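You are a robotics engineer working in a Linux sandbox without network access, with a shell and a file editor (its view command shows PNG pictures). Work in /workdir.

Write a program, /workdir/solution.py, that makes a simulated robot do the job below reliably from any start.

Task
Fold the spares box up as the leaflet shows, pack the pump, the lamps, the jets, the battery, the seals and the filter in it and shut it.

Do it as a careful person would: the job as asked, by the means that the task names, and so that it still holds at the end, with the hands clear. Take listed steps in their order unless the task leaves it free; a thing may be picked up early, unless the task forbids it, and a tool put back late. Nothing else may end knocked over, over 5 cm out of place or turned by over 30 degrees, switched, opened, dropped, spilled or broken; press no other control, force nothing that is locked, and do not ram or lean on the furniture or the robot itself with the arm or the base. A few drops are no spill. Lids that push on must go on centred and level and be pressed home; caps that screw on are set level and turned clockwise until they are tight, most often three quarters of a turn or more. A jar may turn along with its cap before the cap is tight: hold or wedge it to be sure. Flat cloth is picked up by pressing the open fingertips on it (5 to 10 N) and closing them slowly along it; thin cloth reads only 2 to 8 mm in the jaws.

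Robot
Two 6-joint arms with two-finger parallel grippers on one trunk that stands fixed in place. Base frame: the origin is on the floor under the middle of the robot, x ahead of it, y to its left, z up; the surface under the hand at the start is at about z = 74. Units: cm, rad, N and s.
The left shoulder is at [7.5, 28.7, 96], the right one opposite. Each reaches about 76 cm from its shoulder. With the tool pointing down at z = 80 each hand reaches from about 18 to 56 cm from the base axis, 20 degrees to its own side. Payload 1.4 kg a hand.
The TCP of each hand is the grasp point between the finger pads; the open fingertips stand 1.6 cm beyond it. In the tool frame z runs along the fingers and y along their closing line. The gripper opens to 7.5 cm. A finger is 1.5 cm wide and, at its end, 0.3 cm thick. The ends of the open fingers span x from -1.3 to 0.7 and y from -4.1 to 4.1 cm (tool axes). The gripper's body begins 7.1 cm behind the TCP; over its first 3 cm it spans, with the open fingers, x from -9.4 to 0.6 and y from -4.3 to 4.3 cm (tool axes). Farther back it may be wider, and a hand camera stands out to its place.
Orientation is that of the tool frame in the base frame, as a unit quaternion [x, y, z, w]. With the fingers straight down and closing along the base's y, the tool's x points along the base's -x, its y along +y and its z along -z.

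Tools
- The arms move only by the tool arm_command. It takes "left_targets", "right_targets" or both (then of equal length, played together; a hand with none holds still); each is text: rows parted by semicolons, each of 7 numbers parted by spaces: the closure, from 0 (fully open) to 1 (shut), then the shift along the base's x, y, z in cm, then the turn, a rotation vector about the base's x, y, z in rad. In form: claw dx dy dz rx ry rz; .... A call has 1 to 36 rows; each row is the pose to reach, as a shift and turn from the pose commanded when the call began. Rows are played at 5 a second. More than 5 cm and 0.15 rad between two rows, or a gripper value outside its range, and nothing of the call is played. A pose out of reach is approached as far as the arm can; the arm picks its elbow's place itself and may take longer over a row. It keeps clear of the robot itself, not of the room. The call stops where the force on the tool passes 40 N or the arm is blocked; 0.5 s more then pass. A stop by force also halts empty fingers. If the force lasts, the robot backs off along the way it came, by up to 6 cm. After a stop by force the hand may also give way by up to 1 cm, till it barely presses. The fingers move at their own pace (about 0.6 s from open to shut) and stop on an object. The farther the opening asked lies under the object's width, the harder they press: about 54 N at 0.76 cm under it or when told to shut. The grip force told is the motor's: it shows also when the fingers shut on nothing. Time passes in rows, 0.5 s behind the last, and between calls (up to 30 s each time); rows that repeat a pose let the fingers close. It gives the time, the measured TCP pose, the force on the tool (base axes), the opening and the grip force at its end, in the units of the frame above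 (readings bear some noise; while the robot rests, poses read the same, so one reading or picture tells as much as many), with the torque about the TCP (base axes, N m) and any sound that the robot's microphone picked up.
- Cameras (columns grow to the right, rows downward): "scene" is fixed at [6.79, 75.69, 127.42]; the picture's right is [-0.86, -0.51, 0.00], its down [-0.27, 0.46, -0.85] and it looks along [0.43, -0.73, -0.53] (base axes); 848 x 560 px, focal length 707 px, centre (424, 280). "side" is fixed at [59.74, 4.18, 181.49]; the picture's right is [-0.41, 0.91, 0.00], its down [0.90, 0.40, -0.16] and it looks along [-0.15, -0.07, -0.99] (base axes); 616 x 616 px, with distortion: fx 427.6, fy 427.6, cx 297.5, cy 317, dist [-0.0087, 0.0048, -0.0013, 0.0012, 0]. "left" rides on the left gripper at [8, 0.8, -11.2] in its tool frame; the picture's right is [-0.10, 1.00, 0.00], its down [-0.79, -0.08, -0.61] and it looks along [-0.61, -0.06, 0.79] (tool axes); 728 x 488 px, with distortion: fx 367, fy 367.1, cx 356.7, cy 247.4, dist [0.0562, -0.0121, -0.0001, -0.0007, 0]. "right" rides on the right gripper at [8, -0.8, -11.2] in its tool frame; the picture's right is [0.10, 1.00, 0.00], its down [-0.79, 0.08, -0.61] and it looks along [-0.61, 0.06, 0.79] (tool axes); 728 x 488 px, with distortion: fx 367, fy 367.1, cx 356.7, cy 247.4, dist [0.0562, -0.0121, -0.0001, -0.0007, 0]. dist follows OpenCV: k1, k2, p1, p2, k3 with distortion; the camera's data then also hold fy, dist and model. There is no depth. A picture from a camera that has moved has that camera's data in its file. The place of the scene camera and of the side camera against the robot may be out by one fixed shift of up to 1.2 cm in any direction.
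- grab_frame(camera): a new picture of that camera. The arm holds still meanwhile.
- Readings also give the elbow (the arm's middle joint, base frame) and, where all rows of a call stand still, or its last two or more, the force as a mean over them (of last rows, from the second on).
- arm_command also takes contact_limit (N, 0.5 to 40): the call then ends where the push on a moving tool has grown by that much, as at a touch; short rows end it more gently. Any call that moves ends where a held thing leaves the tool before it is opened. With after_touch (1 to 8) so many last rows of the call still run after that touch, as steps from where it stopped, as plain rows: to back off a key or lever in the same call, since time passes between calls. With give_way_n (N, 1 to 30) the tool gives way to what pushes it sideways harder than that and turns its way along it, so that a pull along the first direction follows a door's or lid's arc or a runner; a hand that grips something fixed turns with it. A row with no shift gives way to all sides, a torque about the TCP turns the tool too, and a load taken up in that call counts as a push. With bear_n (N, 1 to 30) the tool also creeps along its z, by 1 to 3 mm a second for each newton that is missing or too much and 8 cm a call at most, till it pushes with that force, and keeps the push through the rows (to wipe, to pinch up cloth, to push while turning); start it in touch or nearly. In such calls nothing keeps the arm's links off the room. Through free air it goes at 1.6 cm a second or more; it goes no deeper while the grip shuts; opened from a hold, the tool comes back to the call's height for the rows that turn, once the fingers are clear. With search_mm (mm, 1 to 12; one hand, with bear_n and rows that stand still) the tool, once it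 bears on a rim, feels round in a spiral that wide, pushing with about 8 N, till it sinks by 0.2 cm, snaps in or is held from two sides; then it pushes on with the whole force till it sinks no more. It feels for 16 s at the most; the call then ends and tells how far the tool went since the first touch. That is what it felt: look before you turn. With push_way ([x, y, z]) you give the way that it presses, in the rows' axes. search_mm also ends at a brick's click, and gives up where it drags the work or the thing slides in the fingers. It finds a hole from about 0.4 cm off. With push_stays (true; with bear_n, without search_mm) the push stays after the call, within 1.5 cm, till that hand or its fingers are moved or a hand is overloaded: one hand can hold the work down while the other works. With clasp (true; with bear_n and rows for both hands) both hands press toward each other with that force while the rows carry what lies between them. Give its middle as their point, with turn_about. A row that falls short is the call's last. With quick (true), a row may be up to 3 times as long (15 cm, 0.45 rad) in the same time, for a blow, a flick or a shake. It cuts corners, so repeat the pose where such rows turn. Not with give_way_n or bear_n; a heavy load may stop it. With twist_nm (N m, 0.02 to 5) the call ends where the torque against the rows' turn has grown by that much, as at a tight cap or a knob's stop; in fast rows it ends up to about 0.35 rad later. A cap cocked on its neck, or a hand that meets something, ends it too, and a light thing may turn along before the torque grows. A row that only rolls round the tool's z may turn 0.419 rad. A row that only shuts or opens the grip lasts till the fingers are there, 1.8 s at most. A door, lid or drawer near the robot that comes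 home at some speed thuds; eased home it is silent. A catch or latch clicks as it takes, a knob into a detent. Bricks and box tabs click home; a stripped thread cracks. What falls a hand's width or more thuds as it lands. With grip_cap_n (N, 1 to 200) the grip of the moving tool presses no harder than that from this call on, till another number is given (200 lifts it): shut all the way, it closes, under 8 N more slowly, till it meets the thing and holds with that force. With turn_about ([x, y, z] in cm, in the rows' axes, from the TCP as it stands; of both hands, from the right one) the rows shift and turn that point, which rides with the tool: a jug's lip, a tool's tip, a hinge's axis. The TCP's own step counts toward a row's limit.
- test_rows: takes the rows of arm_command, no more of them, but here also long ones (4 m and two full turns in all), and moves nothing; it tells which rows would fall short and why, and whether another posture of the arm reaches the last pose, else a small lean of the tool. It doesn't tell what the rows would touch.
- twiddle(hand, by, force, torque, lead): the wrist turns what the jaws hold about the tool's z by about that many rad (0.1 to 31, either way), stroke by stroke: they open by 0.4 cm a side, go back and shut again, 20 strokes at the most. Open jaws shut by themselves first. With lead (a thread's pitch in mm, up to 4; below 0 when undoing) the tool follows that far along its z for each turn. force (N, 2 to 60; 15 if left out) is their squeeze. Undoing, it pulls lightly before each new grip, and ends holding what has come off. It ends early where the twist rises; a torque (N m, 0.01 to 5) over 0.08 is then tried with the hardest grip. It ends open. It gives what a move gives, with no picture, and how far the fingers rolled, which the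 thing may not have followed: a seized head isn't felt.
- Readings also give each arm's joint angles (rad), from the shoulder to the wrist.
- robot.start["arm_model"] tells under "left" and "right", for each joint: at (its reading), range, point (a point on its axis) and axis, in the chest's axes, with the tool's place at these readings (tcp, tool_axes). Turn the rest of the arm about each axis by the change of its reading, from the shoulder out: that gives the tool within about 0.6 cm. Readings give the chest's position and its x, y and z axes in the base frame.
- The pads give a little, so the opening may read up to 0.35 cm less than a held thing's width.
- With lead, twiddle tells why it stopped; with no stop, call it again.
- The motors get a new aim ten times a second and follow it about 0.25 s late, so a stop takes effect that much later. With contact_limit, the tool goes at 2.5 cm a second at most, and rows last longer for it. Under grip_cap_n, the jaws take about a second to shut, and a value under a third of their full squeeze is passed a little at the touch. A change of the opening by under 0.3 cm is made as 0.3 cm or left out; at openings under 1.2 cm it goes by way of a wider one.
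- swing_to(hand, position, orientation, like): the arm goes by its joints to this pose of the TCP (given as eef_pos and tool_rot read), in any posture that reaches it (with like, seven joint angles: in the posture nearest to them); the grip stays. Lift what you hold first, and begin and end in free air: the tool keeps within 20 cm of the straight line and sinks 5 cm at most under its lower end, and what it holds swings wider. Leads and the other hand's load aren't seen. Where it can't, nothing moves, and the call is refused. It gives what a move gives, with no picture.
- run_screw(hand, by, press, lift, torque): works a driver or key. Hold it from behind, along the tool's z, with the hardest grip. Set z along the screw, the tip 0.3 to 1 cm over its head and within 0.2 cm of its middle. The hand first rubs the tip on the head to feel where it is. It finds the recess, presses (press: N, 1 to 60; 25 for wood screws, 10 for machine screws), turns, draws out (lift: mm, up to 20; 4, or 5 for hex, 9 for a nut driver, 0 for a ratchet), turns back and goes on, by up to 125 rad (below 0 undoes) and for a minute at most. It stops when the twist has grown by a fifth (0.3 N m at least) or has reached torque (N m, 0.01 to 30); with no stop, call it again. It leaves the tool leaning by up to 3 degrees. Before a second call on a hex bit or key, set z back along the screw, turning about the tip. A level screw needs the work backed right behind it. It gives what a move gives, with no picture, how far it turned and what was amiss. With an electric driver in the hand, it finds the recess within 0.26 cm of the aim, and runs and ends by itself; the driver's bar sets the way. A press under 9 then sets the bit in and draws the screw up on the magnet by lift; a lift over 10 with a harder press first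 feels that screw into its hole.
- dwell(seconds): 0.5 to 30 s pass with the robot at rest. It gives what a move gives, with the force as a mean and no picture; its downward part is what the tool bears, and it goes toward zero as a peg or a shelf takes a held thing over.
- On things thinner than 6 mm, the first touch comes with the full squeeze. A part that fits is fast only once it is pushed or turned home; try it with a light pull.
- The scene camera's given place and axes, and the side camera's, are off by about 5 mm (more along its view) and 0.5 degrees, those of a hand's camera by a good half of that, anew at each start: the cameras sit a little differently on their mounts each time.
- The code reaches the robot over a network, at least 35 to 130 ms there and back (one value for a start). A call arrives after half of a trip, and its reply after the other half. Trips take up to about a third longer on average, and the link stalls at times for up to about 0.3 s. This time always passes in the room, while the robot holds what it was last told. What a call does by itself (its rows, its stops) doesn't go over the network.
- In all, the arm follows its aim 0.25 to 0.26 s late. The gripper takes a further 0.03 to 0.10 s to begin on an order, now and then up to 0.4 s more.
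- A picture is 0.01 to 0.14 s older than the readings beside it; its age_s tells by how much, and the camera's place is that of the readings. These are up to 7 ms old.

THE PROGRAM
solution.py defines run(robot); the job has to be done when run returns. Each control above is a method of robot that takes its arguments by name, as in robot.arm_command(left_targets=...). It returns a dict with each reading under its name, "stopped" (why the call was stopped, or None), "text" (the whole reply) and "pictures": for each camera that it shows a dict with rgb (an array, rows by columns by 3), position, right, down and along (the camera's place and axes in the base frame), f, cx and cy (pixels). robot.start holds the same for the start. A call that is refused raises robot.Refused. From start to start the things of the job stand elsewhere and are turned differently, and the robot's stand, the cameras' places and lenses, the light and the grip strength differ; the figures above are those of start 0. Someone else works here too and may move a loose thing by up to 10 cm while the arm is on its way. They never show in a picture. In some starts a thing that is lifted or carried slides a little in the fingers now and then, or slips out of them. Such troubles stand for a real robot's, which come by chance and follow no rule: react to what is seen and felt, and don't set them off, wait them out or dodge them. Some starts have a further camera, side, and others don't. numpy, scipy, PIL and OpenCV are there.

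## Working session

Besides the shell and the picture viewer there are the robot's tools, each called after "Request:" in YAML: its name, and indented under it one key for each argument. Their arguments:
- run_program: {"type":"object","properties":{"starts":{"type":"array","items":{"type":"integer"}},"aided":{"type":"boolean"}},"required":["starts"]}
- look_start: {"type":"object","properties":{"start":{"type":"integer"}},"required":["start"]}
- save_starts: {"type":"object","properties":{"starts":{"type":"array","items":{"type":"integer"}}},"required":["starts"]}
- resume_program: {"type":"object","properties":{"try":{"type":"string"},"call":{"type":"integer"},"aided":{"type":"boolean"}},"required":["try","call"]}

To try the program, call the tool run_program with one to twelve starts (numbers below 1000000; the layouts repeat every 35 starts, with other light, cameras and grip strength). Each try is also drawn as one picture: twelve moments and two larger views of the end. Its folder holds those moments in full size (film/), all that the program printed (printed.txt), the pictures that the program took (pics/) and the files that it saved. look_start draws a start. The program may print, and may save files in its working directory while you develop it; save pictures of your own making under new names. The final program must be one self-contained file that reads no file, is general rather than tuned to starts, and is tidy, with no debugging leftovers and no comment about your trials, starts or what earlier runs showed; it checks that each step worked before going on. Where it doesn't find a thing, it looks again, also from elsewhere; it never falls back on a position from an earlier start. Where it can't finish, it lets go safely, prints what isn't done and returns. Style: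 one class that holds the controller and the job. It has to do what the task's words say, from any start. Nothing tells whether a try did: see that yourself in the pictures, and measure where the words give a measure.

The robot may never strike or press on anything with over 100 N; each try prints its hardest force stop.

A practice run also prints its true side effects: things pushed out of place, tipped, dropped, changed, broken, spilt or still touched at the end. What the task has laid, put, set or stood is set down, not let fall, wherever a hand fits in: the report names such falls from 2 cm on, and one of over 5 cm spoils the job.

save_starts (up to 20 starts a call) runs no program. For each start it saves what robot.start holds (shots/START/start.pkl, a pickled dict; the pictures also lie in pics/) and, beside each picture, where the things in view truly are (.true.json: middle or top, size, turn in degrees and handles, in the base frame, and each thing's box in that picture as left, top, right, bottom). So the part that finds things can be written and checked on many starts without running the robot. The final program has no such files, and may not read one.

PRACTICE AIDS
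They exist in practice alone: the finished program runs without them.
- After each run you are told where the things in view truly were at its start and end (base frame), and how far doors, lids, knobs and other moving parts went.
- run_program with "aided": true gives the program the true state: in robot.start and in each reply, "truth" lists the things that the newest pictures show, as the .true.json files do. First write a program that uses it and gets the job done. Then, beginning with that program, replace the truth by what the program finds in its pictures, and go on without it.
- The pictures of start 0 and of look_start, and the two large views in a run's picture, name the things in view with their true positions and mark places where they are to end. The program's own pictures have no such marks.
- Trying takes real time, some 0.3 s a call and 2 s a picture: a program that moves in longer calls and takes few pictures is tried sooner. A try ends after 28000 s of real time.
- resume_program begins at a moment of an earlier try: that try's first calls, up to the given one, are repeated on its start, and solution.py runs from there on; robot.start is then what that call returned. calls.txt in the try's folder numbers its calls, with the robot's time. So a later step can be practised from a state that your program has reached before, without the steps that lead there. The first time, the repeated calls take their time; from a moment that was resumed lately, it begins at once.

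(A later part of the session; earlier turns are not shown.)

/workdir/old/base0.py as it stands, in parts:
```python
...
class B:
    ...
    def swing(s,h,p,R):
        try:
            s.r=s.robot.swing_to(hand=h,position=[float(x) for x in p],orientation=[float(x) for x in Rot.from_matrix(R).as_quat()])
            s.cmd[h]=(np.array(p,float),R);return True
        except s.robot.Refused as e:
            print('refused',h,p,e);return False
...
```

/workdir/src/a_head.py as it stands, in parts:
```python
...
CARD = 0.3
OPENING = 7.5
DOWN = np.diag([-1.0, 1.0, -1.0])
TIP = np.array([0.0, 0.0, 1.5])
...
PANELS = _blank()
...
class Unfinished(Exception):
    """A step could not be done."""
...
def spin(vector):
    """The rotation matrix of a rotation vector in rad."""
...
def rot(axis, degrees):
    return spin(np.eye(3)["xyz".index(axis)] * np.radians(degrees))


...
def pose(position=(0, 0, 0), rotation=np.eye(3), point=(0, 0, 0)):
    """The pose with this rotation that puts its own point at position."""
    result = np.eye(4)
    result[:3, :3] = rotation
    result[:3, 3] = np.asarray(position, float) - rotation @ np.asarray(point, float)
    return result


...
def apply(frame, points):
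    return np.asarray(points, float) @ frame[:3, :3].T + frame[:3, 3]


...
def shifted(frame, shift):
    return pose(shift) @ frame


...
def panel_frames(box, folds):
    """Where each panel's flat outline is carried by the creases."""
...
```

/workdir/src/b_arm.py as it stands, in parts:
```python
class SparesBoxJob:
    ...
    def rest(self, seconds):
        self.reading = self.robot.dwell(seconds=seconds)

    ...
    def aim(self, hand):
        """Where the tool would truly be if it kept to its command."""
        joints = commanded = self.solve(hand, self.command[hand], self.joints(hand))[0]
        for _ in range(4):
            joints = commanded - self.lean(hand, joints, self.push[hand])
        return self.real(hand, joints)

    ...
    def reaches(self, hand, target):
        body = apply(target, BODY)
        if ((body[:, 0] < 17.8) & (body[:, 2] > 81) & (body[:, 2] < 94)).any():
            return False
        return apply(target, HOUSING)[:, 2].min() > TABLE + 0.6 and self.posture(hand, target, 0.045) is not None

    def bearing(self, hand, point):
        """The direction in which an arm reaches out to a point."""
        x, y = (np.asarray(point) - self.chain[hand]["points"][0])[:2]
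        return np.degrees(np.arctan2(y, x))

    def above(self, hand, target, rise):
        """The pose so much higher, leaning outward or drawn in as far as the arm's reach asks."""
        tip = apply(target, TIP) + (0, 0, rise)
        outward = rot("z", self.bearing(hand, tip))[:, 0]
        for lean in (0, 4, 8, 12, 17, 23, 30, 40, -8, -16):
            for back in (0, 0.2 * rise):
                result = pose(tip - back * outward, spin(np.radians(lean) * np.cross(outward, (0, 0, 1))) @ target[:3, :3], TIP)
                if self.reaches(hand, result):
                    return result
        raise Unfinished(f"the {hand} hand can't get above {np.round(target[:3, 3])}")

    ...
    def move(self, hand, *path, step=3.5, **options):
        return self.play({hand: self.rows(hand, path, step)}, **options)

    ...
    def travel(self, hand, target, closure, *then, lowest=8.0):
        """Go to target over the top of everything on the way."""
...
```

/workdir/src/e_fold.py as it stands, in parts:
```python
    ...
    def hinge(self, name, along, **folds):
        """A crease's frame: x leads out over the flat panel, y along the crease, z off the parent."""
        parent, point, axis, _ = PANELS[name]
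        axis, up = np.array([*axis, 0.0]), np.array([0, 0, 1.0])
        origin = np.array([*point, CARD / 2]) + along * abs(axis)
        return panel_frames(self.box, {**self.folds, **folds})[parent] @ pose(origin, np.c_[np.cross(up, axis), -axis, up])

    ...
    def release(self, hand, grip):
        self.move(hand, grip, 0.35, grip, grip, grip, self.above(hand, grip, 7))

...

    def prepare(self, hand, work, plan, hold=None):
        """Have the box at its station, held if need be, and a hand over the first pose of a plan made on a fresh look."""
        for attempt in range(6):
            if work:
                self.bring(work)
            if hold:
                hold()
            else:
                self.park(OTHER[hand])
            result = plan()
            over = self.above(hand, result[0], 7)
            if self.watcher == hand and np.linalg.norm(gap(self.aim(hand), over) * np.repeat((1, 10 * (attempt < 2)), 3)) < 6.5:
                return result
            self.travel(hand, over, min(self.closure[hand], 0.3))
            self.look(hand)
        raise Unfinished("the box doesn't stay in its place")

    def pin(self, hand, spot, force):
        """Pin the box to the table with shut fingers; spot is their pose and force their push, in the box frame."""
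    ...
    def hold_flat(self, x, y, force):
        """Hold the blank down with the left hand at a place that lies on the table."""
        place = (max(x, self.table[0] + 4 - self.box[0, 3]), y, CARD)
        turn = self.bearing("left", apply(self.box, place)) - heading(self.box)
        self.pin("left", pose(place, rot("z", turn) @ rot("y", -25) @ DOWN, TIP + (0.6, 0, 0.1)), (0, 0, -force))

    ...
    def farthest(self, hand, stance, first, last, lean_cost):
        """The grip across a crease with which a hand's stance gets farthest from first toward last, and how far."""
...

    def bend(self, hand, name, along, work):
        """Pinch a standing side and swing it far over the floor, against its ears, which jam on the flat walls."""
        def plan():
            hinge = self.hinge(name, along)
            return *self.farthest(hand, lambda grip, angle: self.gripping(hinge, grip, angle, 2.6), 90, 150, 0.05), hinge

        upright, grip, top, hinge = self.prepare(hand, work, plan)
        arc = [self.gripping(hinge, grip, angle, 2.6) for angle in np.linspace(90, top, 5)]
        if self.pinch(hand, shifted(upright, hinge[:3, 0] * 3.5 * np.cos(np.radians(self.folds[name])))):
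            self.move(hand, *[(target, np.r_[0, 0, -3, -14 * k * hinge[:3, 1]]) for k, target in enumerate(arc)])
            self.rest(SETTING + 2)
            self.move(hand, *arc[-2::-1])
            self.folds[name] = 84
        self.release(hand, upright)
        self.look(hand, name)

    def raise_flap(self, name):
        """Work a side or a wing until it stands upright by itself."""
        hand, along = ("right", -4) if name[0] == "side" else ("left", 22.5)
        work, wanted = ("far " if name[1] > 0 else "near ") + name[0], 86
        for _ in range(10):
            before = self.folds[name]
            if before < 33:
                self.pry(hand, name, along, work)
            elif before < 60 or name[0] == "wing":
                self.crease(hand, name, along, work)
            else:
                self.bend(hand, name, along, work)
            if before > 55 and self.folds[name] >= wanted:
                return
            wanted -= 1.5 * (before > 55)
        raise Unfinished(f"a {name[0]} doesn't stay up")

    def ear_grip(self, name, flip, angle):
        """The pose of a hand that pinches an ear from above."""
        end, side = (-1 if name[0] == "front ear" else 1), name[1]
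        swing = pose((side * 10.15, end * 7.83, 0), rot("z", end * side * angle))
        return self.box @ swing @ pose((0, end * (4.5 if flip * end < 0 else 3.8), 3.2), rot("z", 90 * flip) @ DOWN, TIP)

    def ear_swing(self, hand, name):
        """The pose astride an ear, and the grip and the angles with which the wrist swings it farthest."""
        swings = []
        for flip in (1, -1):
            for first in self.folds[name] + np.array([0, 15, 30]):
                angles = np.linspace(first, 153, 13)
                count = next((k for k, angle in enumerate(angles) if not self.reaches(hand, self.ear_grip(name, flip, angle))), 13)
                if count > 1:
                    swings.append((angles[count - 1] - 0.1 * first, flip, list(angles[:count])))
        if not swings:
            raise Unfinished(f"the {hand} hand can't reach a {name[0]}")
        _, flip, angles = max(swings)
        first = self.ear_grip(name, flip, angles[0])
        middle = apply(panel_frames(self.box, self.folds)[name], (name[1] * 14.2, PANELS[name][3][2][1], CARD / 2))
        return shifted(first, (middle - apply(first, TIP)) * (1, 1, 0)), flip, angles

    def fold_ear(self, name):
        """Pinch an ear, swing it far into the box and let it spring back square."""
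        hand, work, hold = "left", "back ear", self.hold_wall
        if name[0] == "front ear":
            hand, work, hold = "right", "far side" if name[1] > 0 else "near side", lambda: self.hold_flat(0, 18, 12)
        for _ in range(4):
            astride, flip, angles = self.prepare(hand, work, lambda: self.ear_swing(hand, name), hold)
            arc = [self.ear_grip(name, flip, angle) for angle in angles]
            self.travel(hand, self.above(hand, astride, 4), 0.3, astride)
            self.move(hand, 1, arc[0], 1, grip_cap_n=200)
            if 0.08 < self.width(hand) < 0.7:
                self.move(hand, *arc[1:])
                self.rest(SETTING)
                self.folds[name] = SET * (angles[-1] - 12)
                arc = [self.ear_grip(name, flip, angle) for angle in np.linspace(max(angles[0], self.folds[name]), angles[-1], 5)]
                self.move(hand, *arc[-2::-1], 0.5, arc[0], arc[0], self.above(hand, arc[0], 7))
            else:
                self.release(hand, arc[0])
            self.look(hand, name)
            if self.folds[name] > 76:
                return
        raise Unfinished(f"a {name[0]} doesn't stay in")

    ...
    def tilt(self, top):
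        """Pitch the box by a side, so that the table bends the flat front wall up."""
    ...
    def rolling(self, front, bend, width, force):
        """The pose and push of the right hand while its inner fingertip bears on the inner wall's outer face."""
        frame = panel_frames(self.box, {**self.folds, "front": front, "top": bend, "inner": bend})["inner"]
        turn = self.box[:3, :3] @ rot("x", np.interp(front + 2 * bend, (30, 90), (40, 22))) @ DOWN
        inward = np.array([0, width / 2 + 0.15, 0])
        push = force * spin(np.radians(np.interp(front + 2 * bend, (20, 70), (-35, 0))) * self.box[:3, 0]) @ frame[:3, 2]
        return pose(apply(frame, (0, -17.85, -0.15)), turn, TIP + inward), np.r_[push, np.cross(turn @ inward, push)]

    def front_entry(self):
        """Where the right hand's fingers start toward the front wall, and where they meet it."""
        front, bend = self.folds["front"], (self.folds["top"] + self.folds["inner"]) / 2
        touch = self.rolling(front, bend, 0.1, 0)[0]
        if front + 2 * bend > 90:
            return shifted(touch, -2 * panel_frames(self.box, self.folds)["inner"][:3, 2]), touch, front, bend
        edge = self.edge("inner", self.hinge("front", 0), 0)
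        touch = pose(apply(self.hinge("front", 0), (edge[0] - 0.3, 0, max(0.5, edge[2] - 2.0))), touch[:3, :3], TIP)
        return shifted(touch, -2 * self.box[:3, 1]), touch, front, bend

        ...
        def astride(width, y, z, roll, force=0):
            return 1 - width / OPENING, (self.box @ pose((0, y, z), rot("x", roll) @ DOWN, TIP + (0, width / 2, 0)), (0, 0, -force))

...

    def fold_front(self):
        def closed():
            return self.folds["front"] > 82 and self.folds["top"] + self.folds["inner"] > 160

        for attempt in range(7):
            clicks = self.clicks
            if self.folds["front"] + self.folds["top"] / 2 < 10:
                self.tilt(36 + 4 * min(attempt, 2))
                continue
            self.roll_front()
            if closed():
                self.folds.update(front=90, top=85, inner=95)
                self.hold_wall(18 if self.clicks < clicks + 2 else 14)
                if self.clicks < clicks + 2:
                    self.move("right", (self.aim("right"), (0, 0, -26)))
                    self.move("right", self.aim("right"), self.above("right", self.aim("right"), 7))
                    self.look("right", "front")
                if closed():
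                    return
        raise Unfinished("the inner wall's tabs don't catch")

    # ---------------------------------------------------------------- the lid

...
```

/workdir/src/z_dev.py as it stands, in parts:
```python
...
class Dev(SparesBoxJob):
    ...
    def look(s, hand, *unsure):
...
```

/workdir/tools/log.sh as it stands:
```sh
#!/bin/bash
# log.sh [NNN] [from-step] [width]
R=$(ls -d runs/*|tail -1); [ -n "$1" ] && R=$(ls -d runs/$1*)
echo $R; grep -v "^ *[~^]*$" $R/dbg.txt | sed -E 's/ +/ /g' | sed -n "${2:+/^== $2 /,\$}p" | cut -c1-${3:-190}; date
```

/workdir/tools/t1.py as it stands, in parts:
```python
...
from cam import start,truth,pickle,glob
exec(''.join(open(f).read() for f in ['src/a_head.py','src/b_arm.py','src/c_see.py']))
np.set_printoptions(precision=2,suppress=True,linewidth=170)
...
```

```bash
cd /workdir; python3 - <<'E'
t=open('src/e_fold.py').read()
t=t.replace("np.r_[0, 0, -3, -14 * k * hinge[:3, 1]]","np.r_[0, 0, -1, -14 * k * hinge[:3, 1]]")
t=t.replace("    def bend(self, hand, name, along, work):","    def bend(self, hand, name, along):").replace("upright, grip, top, hinge = self.prepare(hand, work, plan)",'upright, grip, top, hinge = self.prepare(hand, "far side", plan)').replace("self.bend(hand, name, along, work)","self.bend(hand, name, along)")
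t=t.replace('''"right", "far side" if name[1] > 0 else "near side", lambda''','''"right", "far side", lambda''')
a=t.index("    def front_entry");b=t.index("    def fold_front(")
t=t[:a]+'''    def astride(self, width, y, z, roll, force=0):
        """The closure, pose and push of the right hand across the front wall, its inner fingertip at y and z."""
        return 1 - width / OPENING, (self.box @ pose((0, y, z), rot("x", roll) @ DOWN, TIP + (0, width / 2, 0)), (0, 0, -force))

    def front_entry(self):
        """Where the right hand starts toward the front wall, its closure, and its way up with the wall."""
        front, bend = self.folds["front"], (self.folds["top"] + self.folds["inner"]) / 2
        if bend > 38:
            # The strip is curled already: the outer finger lifts the wall itself.
            stages = [self.astride(6.5, -3.7 - 4.2 * np.cos(angle), 4.7 + max(0.5, 4.2 * np.sin(angle)), 45)[1]
                      for angle in np.radians(np.linspace(min(front, 80), 91, 6))]
            return shifted(stages[0][0], -2.5 * self.box[:3, 1]), 1 - 6.5 / OPENING, [*stages, *self.astride(5.3, -3.7, 6.7, 30)]
        touch = self.rolling(front, bend, 0.1, 0)[0]
        outside = shifted(touch, -2 * panel_frames(self.box, self.folds)["inner"][:3, 2])
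        if front + 2 * bend < 90:
            edge = self.edge("inner", self.hinge("front", 0), 0)
            touch = pose(apply(self.hinge("front", 0), (edge[0] - 0.3, 0, max(0.5, edge[2] - 2.0))), touch[:3, :3], TIP)
            outside = shifted(touch, -2 * self.box[:3, 1])
        high, bent = max(front, 72), max(bend, 24)
        path = [touch] + [self.rolling(front + share * (high - front), bend + share * (bent - bend), 0.1, 2.5) for share in np.linspace(0, 1, 7)[1:]]
        for share in np.linspace(0, 1, 5)[1:]:
            path += [1 - 6.5 * share / OPENING, self.rolling(high + (87 - high) * share, bent + 6 * share, 6.5 * share, 3)]
        return outside, 0.98, path + [self.rolling(86, max(angle, bent + 6), 6.5, 4) for angle in (40, 48, 56)]

    def roll_front(self):
        """Lift the front wall, roll its top and the inner wall over the ears, and squeeze the two walls together."""
        outside, closure, path = self.prepare("right", "front", self.front_entry, lambda: self.hold_flat(-3, 5, 18), "front")
        self.travel("right", self.above("right", outside, 3), closure, outside)
        self.move("right", *path, step=0.8, grip_cap_n=200)
        for stage in ((5.3, -3.7, 4.8, 15, 9), (5.0, -3.8, 3.8, 8, 11), (4.5, -4.1, 2.8, 3, 11), (4.0, -4.5, 1.8, 0, 9),
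                      (3.9, -4.6, 1.0, 0, 5), (3.9, -4.6, 1.0, 0)):
            self.move("right", *self.astride(*stage), step=1.5)
        for width in (3, 2.2, 1.6, 1.0, 0.3, 0.3):
            self.move("right", *self.astride(width, -8.3 + width / 2 + max(width, 1) / 2, 1.0, 0), step=1.5)
        self.release("right", self.aim("right"))
        self.folds.update(front=80, top=75, inner=85)
        self.look("right", "front")

'''+t[b:]
t=t.replace("def prepare(self, hand, work, plan, hold=None):","def prepare(self, hand, work, plan, hold=None, *unsure):").replace("""            self.travel(hand, over, min(self.closure[hand], 0.3))
            self.look(hand)""","""            self.travel(hand, over, min(self.closure[hand], 0.3))
            self.look(hand, *unsure)""")
open('src/e_fold.py','w').write(t)
E
cat > exp/y4.py <<'E'
class Exp(Dev):
    def exp(s):
        s.look('right'); s.raise_flap(('side',1)); s.done=3; Dev.exp(s)
E
python3 tools/build.py exp/y4.py 082:@216 last=7 'verbose=("roll_front","fold_front","bend")'
```

```text
resume runs/082_start10 call 216
2006 lines
```

Request:
resume_program:
  try: "runs/082_start10"
  call: 216
  aided: true

```text
start 10: the program ran to its end; ended at 513 s after 122 calls; force stops 0; side effects: spares box lid is still touched; picture: runs/086_start10/film.png
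truly, at the start (base frame, cm): spares box middle [34.9, 1.3, 74.1], turned -9.0 degrees; pump middle [64.8, 42.1, 75.0], turned -92.0 degrees; spares box inside top [34.9, 1.5, 74.3], turned -9.0 degrees; lamps middle [21.8, 36.0, 74.8], turned 100.0 degrees; jets middle [48.6, 41.2, 74.9], turned -56.0 degrees; battery middle [47.7, -23.5, 75.0], turned -49.0 degrees; seals middle [22.6, -26.4, 74.8], turned 124.0 degrees; filter middle [32.2, -39.1, 75.0], turned -131.0 degrees; spares box left back ear middle [23.9, 13.9, 74.1], turned to 0.0 degrees (shut 90.0, open 0.0); spares box back wall middle [36.5, 12.0, 74.1], turned to -0.0 degrees (shut 90.0, open 0.0); spares box left lid wing middle [26.5, 24.3, 74.1], turned to 0.0 degrees (shut 90.0, open 0.0); spares box lid middle [38.1, 22.2, 74.1], turned to 0.0 degrees (shut 90.0, open 0.0); spares box left side middle [22.2, 3.3, 74.1], turned to 0.0 degrees (shut 90.0, open 0.0); spares box lid flap middle [39.6, 32.0, 74.1], turned to 0.0 degrees (shut 90.0, open 0.0); spares box right back ear middle [49.2, 10.0, 74.1], turned to 0.0 degrees (shut 90.0, open 0.0); spares box right lid wing middle [49.7, 20.8, 74.1], turned to 0.0 degrees (shut 90.0, open 0.0)
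truly, at the end (base frame, cm): spares box middle [38.0, 0.8, 74.2], turned -8.0 degrees; pump middle [64.8, 42.1, 75.0], turned -92.0 degrees; spares box inside top [38.0, 0.9, 74.3], turned -8.0 degrees; lamps middle [27.4, 43.7, 74.8], turned 124.0 degrees; jets middle [48.6, 41.2, 74.9], turned -56.0 degrees; battery middle [42.8, -31.2, 75.0], turned -2.0 degrees; seals middle [22.6, -26.4, 74.8], turned 124.0 degrees; filter middle [32.2, -39.1, 75.0], turned -131.0 degrees; spares box lid middle [40.8, 21.7, 74.1], turned to 0.1 degrees (shut 90.0, open 0.0); spares box back wall middle [39.4, 11.5, 74.2], turned to -0.1 degrees (shut 90.0, open 0.0); spares box left lid wing middle [29.2, 23.6, 74.2], turned to 1.2 degrees (shut 90.0, open 0.0); spares box right lid wing middle [52.4, 20.5, 74.2], turned to 1.4 degrees (shut 90.0, open 0.0); spares box left back ear middle [28.7, 12.8, 76.8], turned to -9.4 degrees (shut 90.0, open 0.0); spares box lid flap middle [42.0, 31.5, 74.1], turned to 0.0 degrees (shut 90.0, open 0.0); spares box right back ear middle [50.2, 10.0, 76.8], turned to -11.7 degrees (shut 90.0, open 0.0); spares box left side middle [27.8, 2.1, 76.8], turned to 86.7 degrees (shut 90.0, open 0.0)
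truly, parts that move: spares box left back ear turns from 90 (shut) to 0 (open) degrees: 0 at the start, -21.8 to 0.4 on the way, -9.4 at the end; spares box back wall turns from 90 (shut) to 0 (open) degrees: -0 at the start, -3.7 to 0.9 on the way, -0.1 at the end; spares box left lid wing turns from 90 (shut) to 0 (open) degrees: 0 at the start, 0 to 1.4 on the way, 1.2 at the end; spares box lid turns from 90 (shut) to 0 (open) degrees: 0 at the start, 0 to 2.8 on the way, 0.1 at the end; spares box left side turns from 90 (shut) to 0 (open) degrees: 0 at the start, 0 to 145.4 on the way, 86.7 at the end; spares box lid flap turns from 90 (shut) to 0 (open) degrees: 0 at the start, 0 to 0 on the way, 0 at the end; spares box right back ear turns from 90 (shut) to 0 (open) degrees: 0 at the start, -26.2 to 0 on the way, -11.7 at the end; spares box right lid wing turns from 90 (shut) to 0 (open) degrees: 0 at the start, 0 to 1.4 on the way, 1.4 at the end
raise Unfinished(f"the {hand} hand can't get above {np.round(target[:3, 3])}")
<run_path>.Unfinished: the right hand can't get above [ 25. -10.  79.]
```

```bash
cd /workdir; tools/log.sh "" "" 150| head -90
```

```text
runs/086_start10
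 216 look r (37.7,-0.1,-7) sh 0.86/331 dr -0.0,0.1,-0.1 err -0.2,-0.2,-0.6 
 218 t=0 bend right S+
 222 bend:1336 r 8.3,-4.0,2.7 lag -0.4,0.0,-1.3 F -2,1,8 w 0.36 | S+=143 F+=-9 B+=-9 S-=3
 225 bend:1338 r 10.0,-4.1,2.9 lag 0.2,0.1,-0.2 F -3,-2,0 w 0.21 | S+=91 F+=-11 B+=-11 S-=1
 226 look r (37.5,0.1,-7) sh 0.83/296 dr -0.3,0.0,-0.2 err -0.2,-0.2,-0.6 S+=85(87) F+=0(-11) B+=-2(-11) 
 228 t=321 bend right S+
 232 bend:1336 r 8.2,-3.7,2.6 lag -0.3,-0.3,-1.1 F -0,-2,5 w 0.23 | S+=146 F+=-18 B+=-18 S-=3
 235 bend:1338 r 10.1,-3.9,3.0 lag 0.1,-0.1,-0.2 F -3,-1,0 w 0.21 | S+=90 F+=-12 B+=-12 S-=1
 236 look r (37.7,0.1,-7) sh 0.79/286 dr -0.3,0.1,-0.3 err -0.2,-0.2,-0.5 S+=85(88) F+=-0(-12) B+=-2(-12) 
== 3 the right front ear call 238 t 340
 240 look l (37.7,0.1,-7) sh 0.78/247 dr -0.1,0.1,0.1 err -0.2,-0.2,-0.5 B+=-5(-12) 
 248 look r (37.6,0.1,-7) sh 0.93/290 dr -0.1,0.2,-0.1 err -0.3,-0.2,-0.6 F+=-2(-12) 
 255 look r (37.6,0.0,-7) sh 0.92/270 dr 0.0,-0.1,-0.1 err -0.3,-0.3,-0.6 F+=99(90) 
== 4 the left side call 257 t 373
 257 t=373 pry right S- near side
 257 t=373 carry
 259 look r (37.6,0.0,-7) sh 0.88/318 dr -0.3,-0.3,-0.1 err -0.3,-0.3,-0.7 F+=95(90) 
 265 look r (39.1,0.4,-5) sh 0.90/328 dr -0.0,0.1,0.1 err -0.2,-0.2,-0.1 
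 268 look r (39.1,0.4,-5) sh 0.90/343 dr -0.1,0.1,-0.1 err -0.2,-0.2,-0.1 
 279 look r (38.9,0.4,-6) sh 0.90/335 dr 0.1,0.1,-0.1 err -0.2,-0.2,-0.6 S-=5(5) 
 281 t=407 pry right S- near side
 289 look r (38.7,0.4,-6) sh 0.90/335 dr 0.1,0.1,-0.1 err -0.2,-0.2,0.2 S-=22(23) 
 291 t=424 pry right S- near side
 298 look r (38.5,0.4,-6) sh 0.89/290 dr 0.1,0.1,-0.0 err -0.3,-0.2,-0.1 S-=37(36) 
 300 t=442 crease right S- near side
 307 look r (38.6,0.4,-6) sh 0.80/324 dr 0.1,0.0,-0.0 err -0.2,-0.2,-0.2 S-=75(75) 
 309 t=461 bend right S-
 313 bend:1336 r -8.3,-3.8,3.5 lag 0.3,-0.2,-2.0 F -3,-2,6 w 0.23 | F+=89 back=1 S-=142 B-=-8 F-=-8
 316 bend:1338 r -10.4,-3.8,3.1 lag 0.2,-0.2,-0.3 F -0,1,3 w 0.21 | F+=89 S-=91 B-=-8 F-=-8
 317 look r (38.2,0.3,-7) sh 0.88/354 dr 0.0,-0.1,0.1 err -0.2,-0.2,0.1 S-=86(86) F-=-4(-8) B-=0(-8) 
 319 t=481 bend right S-
 323 bend:1336 r -8.2,-3.7,3.2 lag 0.3,-0.3,-1.7 F -1,-2,5 w 0.23 | F+=89 back=1 S-=144 B-=-15 F-=-15
 326 bend:1338 r -10.4,-3.8,3.1 lag 0.2,-0.2,-0.4 F -0,-1,7 w 0.21 | F+=89 front=1 back=-1 S-=92 B-=-9 F-=-9
 327 look r (37.9,0.6,-8) sh 0.89/348 dr 0.0,-0.1,0.1 err -0.1,-0.2,0.5 S-=86(87) B-=-0(-9) 
== 5 the left front ear call 329 t 500
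 331 look l (37.9,0.4,-7) sh 0.86/272 dr 0.1,-0.0,-0.0 err -0.1,-0.4,0.6 B-=-1(-9) 
 File "solution.py", line 1994, in exp
 s.look('right'); s.raise_flap(('side',1)); s.done=3; Dev.exp(s)
 File "solution.py", line 1985, in exp
 step()
 File "solution.py", line 1388, in fold_ear
 astride, flip, angles = self.prepare(hand, work, lambda: self.ear_swing(hand, name), hold)
 File "solution.py", line 1212, in prepare
 over = self.above(hand, result[0], 7)
 File "solution.py", line 450, in above
 raise Unfinished(f"the {hand} hand can't get above {np.round(target[:3, 3])}")
<run_path>.Unfinished: the right hand can't get above [ 25. -10. 79.]
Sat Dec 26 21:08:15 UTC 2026
```

```bash
cd /workdir; python3 - <<'E'
t=open('src/b_arm.py').read()
t=t.replace('''        """The pose so much higher, leaning outward or drawn in as far as the arm's reach asks."""
        tip = apply(target, TIP) + (0, 0, rise)
        outward = rot("z", self.bearing(hand, tip))[:, 0]
        for lean in (0, 4, 8, 12, 17, 23, 30, 40, -8, -16):
            for back in (0, 0.2 * rise):
                result = pose(tip - back * outward, spin(np.radians(lean) * np.cross(outward, (0, 0, 1))) @ target[:3, :3], TIP)
                if self.reaches(hand, result):
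                    return result
''','''        """The pose so much higher, leaning, turned or drawn in as far as the arm's reach asks."""
        tip = apply(target, TIP) + (0, 0, rise)
        outward = rot("z", self.bearing(hand, tip))[:, 0]
        for turn in (0, 8, -8):
            for lean in (0, 4, 8, 12, 17, 23, 30, 40, -8, -16):
                for back in (0, 0.2 * rise):
                    rotation = spin(np.radians(lean) * np.cross(outward, (0, 0, 1))) @ rot("z", turn) @ target[:3, :3]
                    if self.reaches(hand, pose(tip - back * outward, rotation, TIP)):
                        return pose(tip - back * outward, rotation, TIP)
''')
open('src/b_arm.py','w').write(t)
t=open('src/e_fold.py').read()
a=t.index("    def ear_swing");b=t.index("    def fold_ear(")
t=t[:a]+'''    def ear_swing(self, hand, name):
        """The pose astride an ear, and the grip and the angles with which the wrist swings it farthest."""
        middle = apply(panel_frames(self.box, self.folds)[name], (name[1] * 14.2, PANELS[name][3][2][1], CARD / 2))
        swings = []
        for flip in (1, -1):
            for first in self.folds[name] + np.array([0, 12, 24, 36]):
                angles = np.linspace(first, 153, 13)
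                grips = [self.ear_grip(name, flip, angle) for angle in angles]
                astride = shifted(grips[0], (middle - apply(grips[0], TIP)) * (1, 1, 0))
                count = next((k for k, grip in enumerate(grips) if not self.reaches(hand, grip)), 13)
                if count > 1 and self.reaches(hand, astride):
                    swings.append((angles[count - 1] - 0.1 * first, astride, flip, angles[:count]))
        if not swings:
            raise Unfinished(f"the {hand} hand can't reach a {name[0]}")
        return max(swings, key=lambda swing: swing[0])[1:]

'''+t[b:]
t=t.replace("""            self.folds[name] = 84
""","""            self.folds.update({name: 85, ("front ear", name[1]): -9, ("back ear", name[1]): -9})
""")
t=t.replace('''work, wanted = ("far " if name[1] > 0 else "near ") + name[0], 86''','''work, wanted = ("far " if name[1] > 0 else "near ") + name[0], 85 if name[0] == "side" else 87''')
open('src/e_fold.py','w').write(t)
E
python3 tools/build.py - 086:5 last=7 'verbose=("roll_front","fold_front","bend")'
```

```text
resume runs/086_start10 call 329
2005 lines
```

Request:
resume_program:
  try: "runs/086_start10"
  call: 329
  aided: true

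```text
start 10: the program ran to its end; ended at 610 s after 84 calls; force stops 0; side effects: none; picture: runs/087_start10/film.png
truly, at the start (base frame, cm): spares box middle [34.9, 1.3, 74.1], turned -9.0 degrees; pump middle [64.8, 42.1, 75.0], turned -92.0 degrees; spares box inside top [34.9, 1.5, 74.3], turned -9.0 degrees; lamps middle [21.8, 36.0, 74.8], turned 100.0 degrees; jets middle [48.6, 41.2, 74.9], turned -56.0 degrees; battery middle [47.7, -23.5, 75.0], turned -49.0 degrees; seals middle [22.6, -26.4, 74.8], turned 124.0 degrees; filter middle [32.2, -39.1, 75.0], turned -131.0 degrees; spares box left back ear middle [23.9, 13.9, 74.1], turned to 0.0 degrees (shut 90.0, open 0.0); spares box back wall middle [36.5, 12.0, 74.1], turned to -0.0 degrees (shut 90.0, open 0.0); spares box left lid wing middle [26.5, 24.3, 74.1], turned to 0.0 degrees (shut 90.0, open 0.0); spares box lid middle [38.1, 22.2, 74.1], turned to 0.0 degrees (shut 90.0, open 0.0); spares box left side middle [22.2, 3.3, 74.1], turned to 0.0 degrees (shut 90.0, open 0.0); spares box lid flap middle [39.6, 32.0, 74.1], turned to 0.0 degrees (shut 90.0, open 0.0); spares box right back ear middle [49.2, 10.0, 74.1], turned to 0.0 degrees (shut 90.0, open 0.0); spares box right lid wing middle [49.7, 20.8, 74.1], turned to 0.0 degrees (shut 90.0, open 0.0)
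truly, at the end (base frame, cm): spares box middle [37.9, 0.4, 74.2], turned -8.0 degrees; pump middle [64.8, 42.1, 75.0], turned -92.0 degrees; spares box inside top [37.9, 0.6, 74.3], turned -8.0 degrees; lamps middle [27.4, 43.7, 74.8], turned 124.0 degrees; jets middle [48.6, 41.2, 74.9], turned -56.0 degrees; battery middle [42.8, -31.2, 75.0], turned -2.0 degrees; seals middle [22.6, -26.4, 74.8], turned 124.0 degrees; filter middle [32.2, -39.1, 75.0], turned -131.0 degrees; spares box wall top middle [36.8, -7.4, 79.6], turned to 69.8 degrees (shut 90.0, open 0.0); spares box inner wall middle [36.9, -7.0, 77.1], turned to 108.5 degrees (shut 90.0, open 0.0); spares box front wall middle [36.8, -7.7, 76.8], turned to 89.8 degrees (shut 90.0, open 0.0); spares box left front ear middle [29.7, -6.4, 76.8], turned to 89.6 degrees (shut 90.0, open 0.0); spares box right front ear middle [44.0, -8.3, 76.8], turned to 89.6 degrees (shut 90.0, open 0.0); spares box left side middle [27.8, 1.8, 76.8], turned to 89.6 degrees (shut 90.0, open 0.0); spares box right side middle [48.0, -0.9, 76.8], turned to 89.8 degrees (shut 90.0, open 0.0); spares box back wall middle [39.4, 11.1, 74.1], turned to -0.0 degrees (shut 90.0, open 0.0)
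truly, parts that move: spares box left back ear turns from 90 (shut) to 0 (open) degrees: 0 at the start, -21.8 to 0.4 on the way, -9.3 at the end; spares box back wall turns from 90 (shut) to 0 (open) degrees: -0 at the start, -3.7 to 0.9 on the way, -0 at the end; spares box left lid wing turns from 90 (shut) to 0 (open) degrees: 0 at the start, 0 to 1.4 on the way, 1.1 at the end; spares box lid turns from 90 (shut) to 0 (open) degrees: 0 at the start, -0.1 to 2.8 on the way, -0.1 at the end; spares box left side turns from 90 (shut) to 0 (open) degrees: 0 at the start, 0 to 145.4 on the way, 89.6 at the end; spares box lid flap turns from 90 (shut) to 0 (open) degrees: 0 at the start, 0 to 0 on the way, 0 at the end; spares box right back ear turns from 90 (shut) to 0 (open) degrees: 0 at the start, -26.2 to 0 on the way, -11.7 at the end; spares box right lid wing turns from 90 (shut) to 0 (open) degrees: 0 at the start, 0 to 1.4 on the way, 1.4 at the end
```

```bash
cd /workdir; tools/log.sh "" "" 150| head -60
```

```text
runs/087_start10
== 5 the left front ear call 329 t 0
 331 look l (38.0,0.4,-7) sh 0.86/275 dr 0.1,0.0,-0.0 err -0.0,-0.4,0.6 B-=-1(-9) 
 339 look r (37.9,0.5,-7) sh 0.93/290 dr -0.1,-0.3,0.1 err -0.1,-0.3,0.5 B-=-1(-9) 
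 346 look r (37.9,0.5,-7) sh 0.90/306 dr 0.1,-0.1,-0.1 err -0.1,-0.3,-0.4 F-=87(88) B-=-1(-9) 
== 6 the front wall with its top and the inner wall call 348 t 533
 348 t=533 tilt
 350 look r (37.9,0.5,-7) sh 0.86/309 dr 0.0,-0.2,-0.1 err -0.1,-0.3,-0.5 B-=-0(-9) 
 358 look r (37.9,0.4,-8) sh 0.86/306 dr -0.0,-0.1,-0.1 err -0.2,-0.3,-0.1 front=16(16) top=1(1) inner=1(0) B-=-1(-9) 
 360 t=556 roll_front
 362 look l (38.0,0.4,-8) sh 0.87/289 dr 0.0,0.0,-0.1 err -0.1,-0.3,0.0 B-=-0(-9) 
 368 look r (38.0,0.4,-8) sh 0.83/290 dr -0.0,0.0,0.1 err -0.1,-0.3,0.1 front=16(16) top=1(1) inner=1(0) B-=-1(-9) 
 373 roll_front:1460 r 0.1,-7.4,4.3 lag -0.1,-0.1,-0.6 F 0,1,5 w 6.55 | F-=91 S-=89 front=90 top=84 B-=-9 inner=12 F+=92
 375 roll_front:1463 r -0.0,-6.8,3.9 lag 0.0,0.6,0.2 F -0,-2,8 w 5.36 | F-=90 S-=90 front=88 top=97 B-=-9 inner=18 F+=90
 377 roll_front:1463 r -0.0,-6.3,2.4 lag 0.0,-0.0,1.1 F -1,0,4 w 5.07 | F-=90 S-=90 front=88 top=97 B-=-9 inner=36 F+=90
 379 roll_front:1463 r 0.1,-6.1,1.5 lag -0.1,-0.3,1.2 F -0,2,2 w 4.47 | F-=90 S-=90 front=88 top=97 B-=-9 inner=43 F+=90
 381 roll_front:1463 r 0.1,-6.1,0.8 lag -0.1,-0.4,1.0 F -1,1,1 w 4.0 | F-=90 S-=90 front=88 top=97 B-=-9 inner=46 F+=90
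 383 roll_front:1463 r 0.2,-6.1,0.7 lag -0.2,-0.5,0.3 F -1,1,2 w 3.93 | F-=90 S-=90 front=88 top=97 B-=-9 inner=48 F+=90
 385 roll_front:1463 r 0.1,-6.1,0.8 lag -0.1,-0.5,0.2 F -1,1,-2 w 3.95 | F-=90 S-=90 front=88 top=97 B-=-9 inner=47 F+=90
 387 roll_front:1465 r 0.1,-6.4,0.8 lag -0.1,-0.4,0.2 F 1,-1,0 w 3.12 | F-=90 S-=90 front=89 top=97 B-=-9 inner=58 F+=90
 389 roll_front:1465 r 0.0,-6.7,0.8 lag -0.0,-0.5,0.2 F 0,1,-0 w 2.31 | F-=90 S-=90 front=89 top=87 B-=-9 inner=77 F+=90
 ! stopped 390 roll_front<fold_front<exp stopped in row 1 (right hand): the held thing left the tool; the commanded pose is now the measured one
 391 roll_front:1465 r 0.1,-7.1,0.7 lag 0.0,0.0,0.0 F -0,-0,1 w 1.51 | F-=90 S-=90 front=89 top=72 B-=-9 inner=101 F+=90
 393 roll_front:1465 r 0.1,-7.4,0.9 lag -0.1,-0.4,0.1 F 0,1,-1 w 1.14 | F-=90 S-=90 front=90 top=70 B-=-9 inner=107 F+=90
 395 roll_front:1465 r -0.0,-7.7,0.9 lag 0.0,-0.1,0.1 F 0,-0,-1 w 0.86 | F-=90 S-=90 front=90 top=70 B-=-9 inner=110 F+=90
 397 roll_front:1465 r -0.1,-7.7,0.8 lag 0.1,-0.1,0.2 F 0,-1,-1 w 0.86 | F-=90 S-=90 front=90 top=70 B-=-9 inner=110 F+=90
 398 look r (37.8,0.1,-8) sh 0.96/230 dr 0.1,-0.1,0.0 err -0.1,-0.3,0.2 front=91(90) top=85(70) inner=86(109) B-=-1(-9) 
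 402 look r (37.8,0.1,-8) sh 0.92/352 dr -0.2,-0.3,-0.0 err -0.1,-0.3,0.3 top=82(70) inner=93(109) 
 409 fold_front:1484 r -0.0,-7.9,5.5 lag -0.4,0.2,0.2 F -0,0,20 w 0.08 | F-=90 S-=90 front=90 top=70 inner=108 F+=90 S+=90
 411 fold_front:1485 r -0.4,-7.9,12.9 lag -0.0,0.2,-0.1 F -1,1,-1 w 0.18 | F-=90 S-=90 front=90 top=70 inner=108 F+=90 S+=90
 411 look r (37.8,0.1,-8) sh 0.94/383 dr -0.1,-0.3,-0.0 err -0.1,-0.3,0.2 front=89(90) top=83(70) inner=89(108) 
== 7 end call 413 t 610
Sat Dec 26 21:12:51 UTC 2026
```

```bash
cd /workdir; cut -c1-200 runs/045*/dbg.txt | sed -E 's/ +/ /g' | head -20; cat exp/x16.py; grep -il click runs/08[57]*/* 2>/dev/null; ls runs/087*/ runs/087*/pics | tail -22; tail -5 runs/087*/calls.txt | cut -c1-250
```

```text
236 t=356.1 look r at [ 0.24 -7.45 7.75] lag [ 0.08 -0.07 0.54] F [ 0.81 -0.03 -1.6 ] w 2.26 g 0.1 | top=80 in=99 fr=90 F+=90 S-=89 F-=90 B-=-4 | ([39.0, -0.6, 74.1], -5.0, 0) 
239 t=358.8 on! r at [ 0.15 -7.65 5.91] lag [-0.15 -0.05 -0.21] F [ 0.51 1.15 -1.2 ] w 0.21 g 0.0 | top=80 in=99 fr=90 F+=90 S-=89 F-=90 B-=-4 | ([39.0, -0.6, 74.1], -5.0, 0) 
 ! 240 heard: click, click
241 t=359.8 F4! r at [ 0.05 -7.71 5.72] lag [-0.05 0.01 -0.02] F [-0.72 -0.96 4.6 ] w 0.21 g 0.6 | top=81 in=98 fr=90 F+=90 S-=89 F-=90 B-=-4 | ([39.0, -0.6, 74.1], -5.0, 0) 

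243 t=360.8 F8! r at [ 0.16 -7.73 5.69] lag [-0.16 0.03 0.01] F [ 1.01 1.09 10.3 ] w 0.21 g 0.1 | top=81 in=98 fr=90 F+=90 S-=89 F-=90 B-=-4 | ([39.0, -0.6, 74.1], -5.0, 0) 

245 t=361.9 F12! r at [ 0.07 -7.71 5.56] lag [-0.09 -0. 0.13] F [ 0.52 0.95 12.8 ] w 0.21 g 0.1 | top=82 in=97 fr=90 F+=90 S-=89 F-=90 B-=-4 | ([39.0, -0.6, 74.1], -5.0, 0) 

247 t=362.9 F18! r at [ 0.16 -7.84 5.48] lag [-0.3 0.02 0.2 ] F [ 0.27 1.53 16.2 ] w 0.21 g 0.1 | top=85 in=94 fr=90 F+=90 S-=89 F-=90 B-=-4 | ([39.0, -0.6, 74.1], -5.0, 0) 
: [0.506, 0.731, 0.0, 1.515, 0.906, 1.546, 0.616]
right_elbow: [23.1, -20.49, 115.7]
right joints allow a turn about the tool's z of: [1.396, -1.047]
chest position: [-0.03, -0.0, 96.0]
chest axes: [[1.0, 0.0, 0.0002], [0.0, 1.0, -0.0001], [-0.0002, 0.0001, 1.0]]
stops so far: 2, the hardest at 40 N
250 t=369.5 look r at [-0.25 -7.72 11.55] lag [0.25 0.02 0.15] F [ 0.45 0.64 -0.6 ] w 0.21 g 0.0 | top=86 in=93 fr=90 F+=90 S-=89 F-=90 B-=-4 | ([39.0, -0.6, 74.2], -5.0, 0) 
== checkpoint end call 252 t 371.9
class Exp(Dev):
    def exp(s):
        h='right';s.look(h)
        R=s.box[:3,:3]@rot('z',0)@DOWN
        for x in (0,):
            T=pose(apply(s.box,(x,-7.7,5.7)),R,TIP)
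            s.travel(h,shifted(T,(0,0,2)),0.97)
            s.move(h,T,step=1);s.tell(h,'on!')
            for F in (4,8,12,18):
                s.move(h,(T,(0,0,-F)),step=1);s.tell(h,'F%d!'%F);say(s.reading['text'][-300:] if F==18 else '')
            s.rest(4)
            s.move(h,T,shifted(T,(0,0,6)));s.look(h)
        s.let_go('left');s.sync('scene')
runs/085_start10/ck_6.pkl
runs/085_start10/ck_end.pkl
runs/085_start10/shots.pkl
runs/085_start10/solution.py
runs/087_start10/ck_5.pkl
runs/087_start10/ck_6.pkl
runs/087_start10/ck_7.pkl
runs/087_start10/ck_end.pkl
runs/087_start10/shots.pkl
runs/087_start10/solution.py
443_right.json
443_right.png
445_right.json
445_right.png
447_right.json
447_right.png
449_right.json
449_right.png
450_scene.json
450_scene.png
453_right.json
453_right.png
454_scene.json
454_scene.png
459_right.json
459_right.png
461_right.json
461_right.png
462_right.json
462_right.png
463_scene.json
463_scene.png
409 607.5 s grab_frame
410 609.7 s arm_command
411 609.8 s grab_frame
412 609.8 s grab_frame
413 609.9 s grab_frame
```

```bash
cd /workdir; python3 - <<'E'
import cv2,numpy as np,glob
a=cv2.imread('runs/087_start10/pics/462_right.png');b=cv2.imread('runs/087_start10/pics/463_scene.png')
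f=sorted(glob.glob('runs/045*/pics/*right.png'),key=lambda f:int(f.split('/')[-1].split('_')[0]))[-1];c=cv2.imread(f);print(f)
cv2.imwrite('tmp/m.png',np.hstack([a,c]))
E
```

```text
runs/045_start10/pics/295_right.png
```

View /workdir/tmp/m.png

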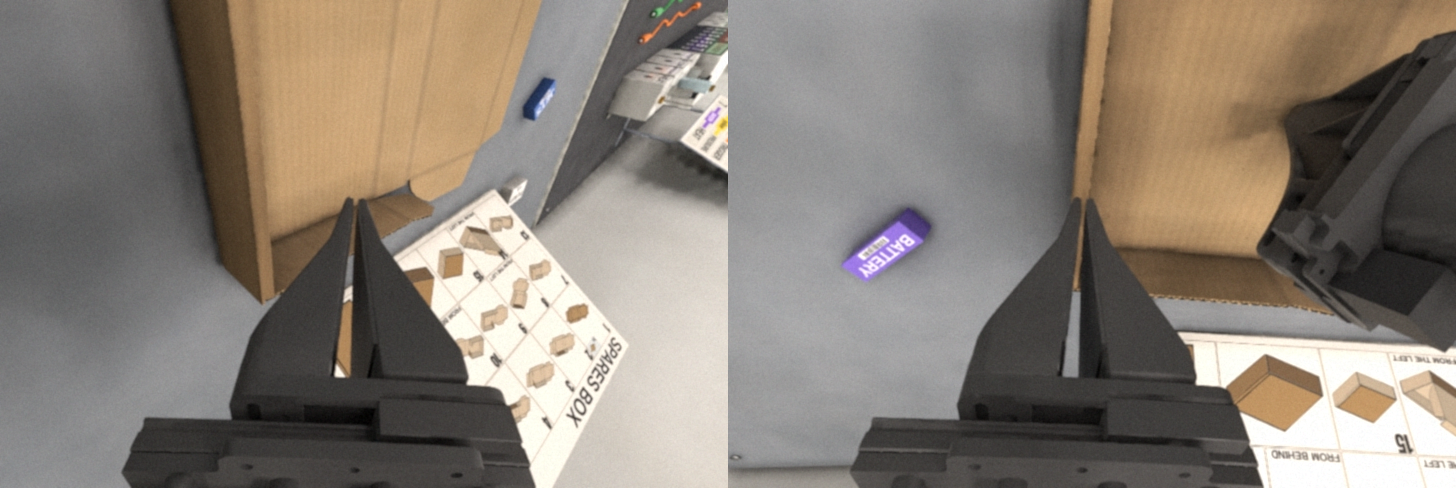

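```bash
cd /workdir; python3 - <<'E'
t=open('src/e_fold.py').read()
a=t.index("    def roll_front");b=t.index("    # ---------------------------------------------------------------- the lid")
t=t[:a]+'''    def roll_front(self):
        """Lift the front wall, and roll its top and the inner wall down over the ears."""
        outside, closure, path = self.prepare("right", "front", self.front_entry, lambda: self.hold_flat(-3, 5, 18), "front")
        self.travel("right", self.above("right", outside, 3), closure, outside)
        self.move("right", *path, step=0.8, grip_cap_n=200)
        stages = ((5.3, -3.7, 4.8, 15, 9), (5.0, -3.8, 3.8, 8, 11), (4.5, -4.1, 2.8, 3, 11), (4.0, -4.5, 1.8, 0, 9), (3.9, -4.6, 1.0, 0, 5))
        for stage in (*stages, stages[-1][:4]):
            self.move("right", *self.astride(*stage), step=1.5)
        self.folds.update(front=88, top=85, inner=85)

    def squeeze_front(self):
        """Squeeze the inner wall against the front wall, at last so lightly that its tabs can drop into their slots."""
        for width in (3, 2.2, 1.6):
            self.move("right", *self.astride(width, width - 8.3, 1.1, 0), step=1.5, grip_cap_n=200)
        self.move("right", 1, self.astride(0.9, -7.35, 1.1, 0)[1], grip_cap_n=9)
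        self.rest(1.5)
        self.move("right", self.astride(0.9, -7.35, 0.3, 0, 8)[1], step=0.8)
        self.release("right", self.astride(0.9, -7.35, 0.8, 0)[1][0])
        self.look("right", "front")

    def fold_front(self):
        def closed():
            return self.folds["front"] > 82 and self.folds["top"] + self.folds["inner"] > 160

        clicks = self.clicks
        for attempt in range(7):
            if self.folds["front"] + self.folds["top"] / 2 < 10:
                self.tilt(36 + 4 * min(attempt, 2))
                continue
            if closed():
                self.travel("right", self.astride(3.9, -5.8, 7.5, 0)[1][0], *self.astride(3.9, -5.8, 1.1, 0))
            else:
                self.roll_front()
            self.squeeze_front()
            if closed():
                self.folds.update(front=90, top=85, inner=95)
                self.pin("right", pose((0, -7.6, 5.65), rot("z", 90) @ DOWN, TIP), (0, 0, -20))
                self.rest(2)
                self.move("right", self.aim("right"), self.above("right", self.aim("right"), 7))
                self.look("right", "front")
                if closed() and (self.clicks >= clicks + 2 or attempt > 3):
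                    self.folds.update(front=90, top=85, inner=95)
                    return
        raise Unfinished("the inner wall's tabs don't catch")

'''+t[b:]
open('src/e_fold.py','w').write(t)
E
python3 tools/build.py - 087:6 last=9 'verbose=("squeeze_front","fold_front")'
```

```text
resume runs/087_start10 call 348
2015 lines
```

Request:
resume_program:
  try: "runs/087_start10"
  call: 348
  aided: true

```text
start 10: the program ran to its end; ended at 675 s after 115 calls; force stops 0; side effects: none; picture: runs/088_start10/film.png
truly, at the start (base frame, cm): spares box middle [34.9, 1.3, 74.1], turned -9.0 degrees; pump middle [64.8, 42.1, 75.0], turned -92.0 degrees; spares box inside top [34.9, 1.5, 74.3], turned -9.0 degrees; lamps middle [21.8, 36.0, 74.8], turned 100.0 degrees; jets middle [48.6, 41.2, 74.9], turned -56.0 degrees; battery middle [47.7, -23.5, 75.0], turned -49.0 degrees; seals middle [22.6, -26.4, 74.8], turned 124.0 degrees; filter middle [32.2, -39.1, 75.0], turned -131.0 degrees; spares box left back ear middle [23.9, 13.9, 74.1], turned to 0.0 degrees (shut 90.0, open 0.0); spares box back wall middle [36.5, 12.0, 74.1], turned to -0.0 degrees (shut 90.0, open 0.0); spares box left lid wing middle [26.5, 24.3, 74.1], turned to 0.0 degrees (shut 90.0, open 0.0); spares box lid middle [38.1, 22.2, 74.1], turned to 0.0 degrees (shut 90.0, open 0.0); spares box left side middle [22.2, 3.3, 74.1], turned to 0.0 degrees (shut 90.0, open 0.0); spares box lid flap middle [39.6, 32.0, 74.1], turned to 0.0 degrees (shut 90.0, open 0.0); spares box right back ear middle [49.2, 10.0, 74.1], turned to 0.0 degrees (shut 90.0, open 0.0); spares box right lid wing middle [49.7, 20.8, 74.1], turned to 0.0 degrees (shut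 90.0, open 0.0)
truly, at the end (base frame, cm): spares box middle [39.5, 6.0, 74.1], turned -5.0 degrees; pump middle [64.8, 42.1, 75.0], turned -92.0 degrees; spares box inside top [39.5, 6.2, 74.3], turned -5.0 degrees; lamps middle [27.4, 43.7, 74.8], turned 124.0 degrees; jets middle [48.6, 41.4, 74.9], turned -55.0 degrees; battery middle [42.8, -31.2, 75.0], turned -2.0 degrees; seals middle [22.6, -26.4, 74.8], turned 124.0 degrees; filter middle [32.2, -39.1, 75.0], turned -131.0 degrees; spares box inner wall middle [38.4, -6.9, 78.5], turned to 59.7 degrees (shut 90.0, open 0.0); spares box front wall middle [38.6, -4.7, 74.9], turned to 15.4 degrees (shut 90.0, open 0.0); spares box left front ear middle [31.4, -1.5, 77.0], turned to 82.1 degrees (shut 90.0, open 0.0); spares box wall top middle [38.3, -7.5, 75.8], turned to 32.8 degrees (shut 90.0, open 0.0); spares box right front ear middle [46.1, -2.6, 76.9], turned to 87.2 degrees (shut 90.0, open 0.0); spares box left side middle [29.3, 6.9, 76.8], turned to 87.0 degrees (shut 90.0, open 0.0); spares box right side middle [49.7, 5.1, 76.8], turned to 87.7 degrees (shut 90.0, open 0.0); spares box back wall middle [40.5, 16.8, 74.1], turned to -0.0 degrees (shut 90.0, open 0.0)
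truly, parts that move: spares box left back ear turns from 90 (shut) to 0 (open) degrees: 0 at the start, -12.9 to 0 on the way, -12.9 at the end; spares box back wall turns from 90 (shut) to 0 (open) degrees: -0 at the start, -1.4 to 6.6 on the way, -0 at the end; spares box left lid wing turns from 90 (shut) to 0 (open) degrees: 0 at the start, 0 to 1.2 on the way, 1.1 at the end; spares box lid turns from 90 (shut) to 0 (open) degrees: 0 at the start, -0.1 to 0.7 on the way, 0.3 at the end; spares box left side turns from 90 (shut) to 0 (open) degrees: 0 at the start, 0 to 91.9 on the way, 87 at the end; spares box lid flap turns from 90 (shut) to 0 (open) degrees: 0 at the start, 0 to 0.1 on the way, 0.1 at the end; spares box right back ear turns from 90 (shut) to 0 (open) degrees: 0 at the start, -11.7 to 0 on the way, -8.5 at the end; spares box right lid wing turns from 90 (shut) to 0 (open) degrees: 0 at the start, 0 to 1.4 on the way, 1.4 at the end
ring
    raise Unfinished("the box doesn't get to where it can be worked on")
<run_path>.Unfinished: the box doesn't get to where it can be worked on
```

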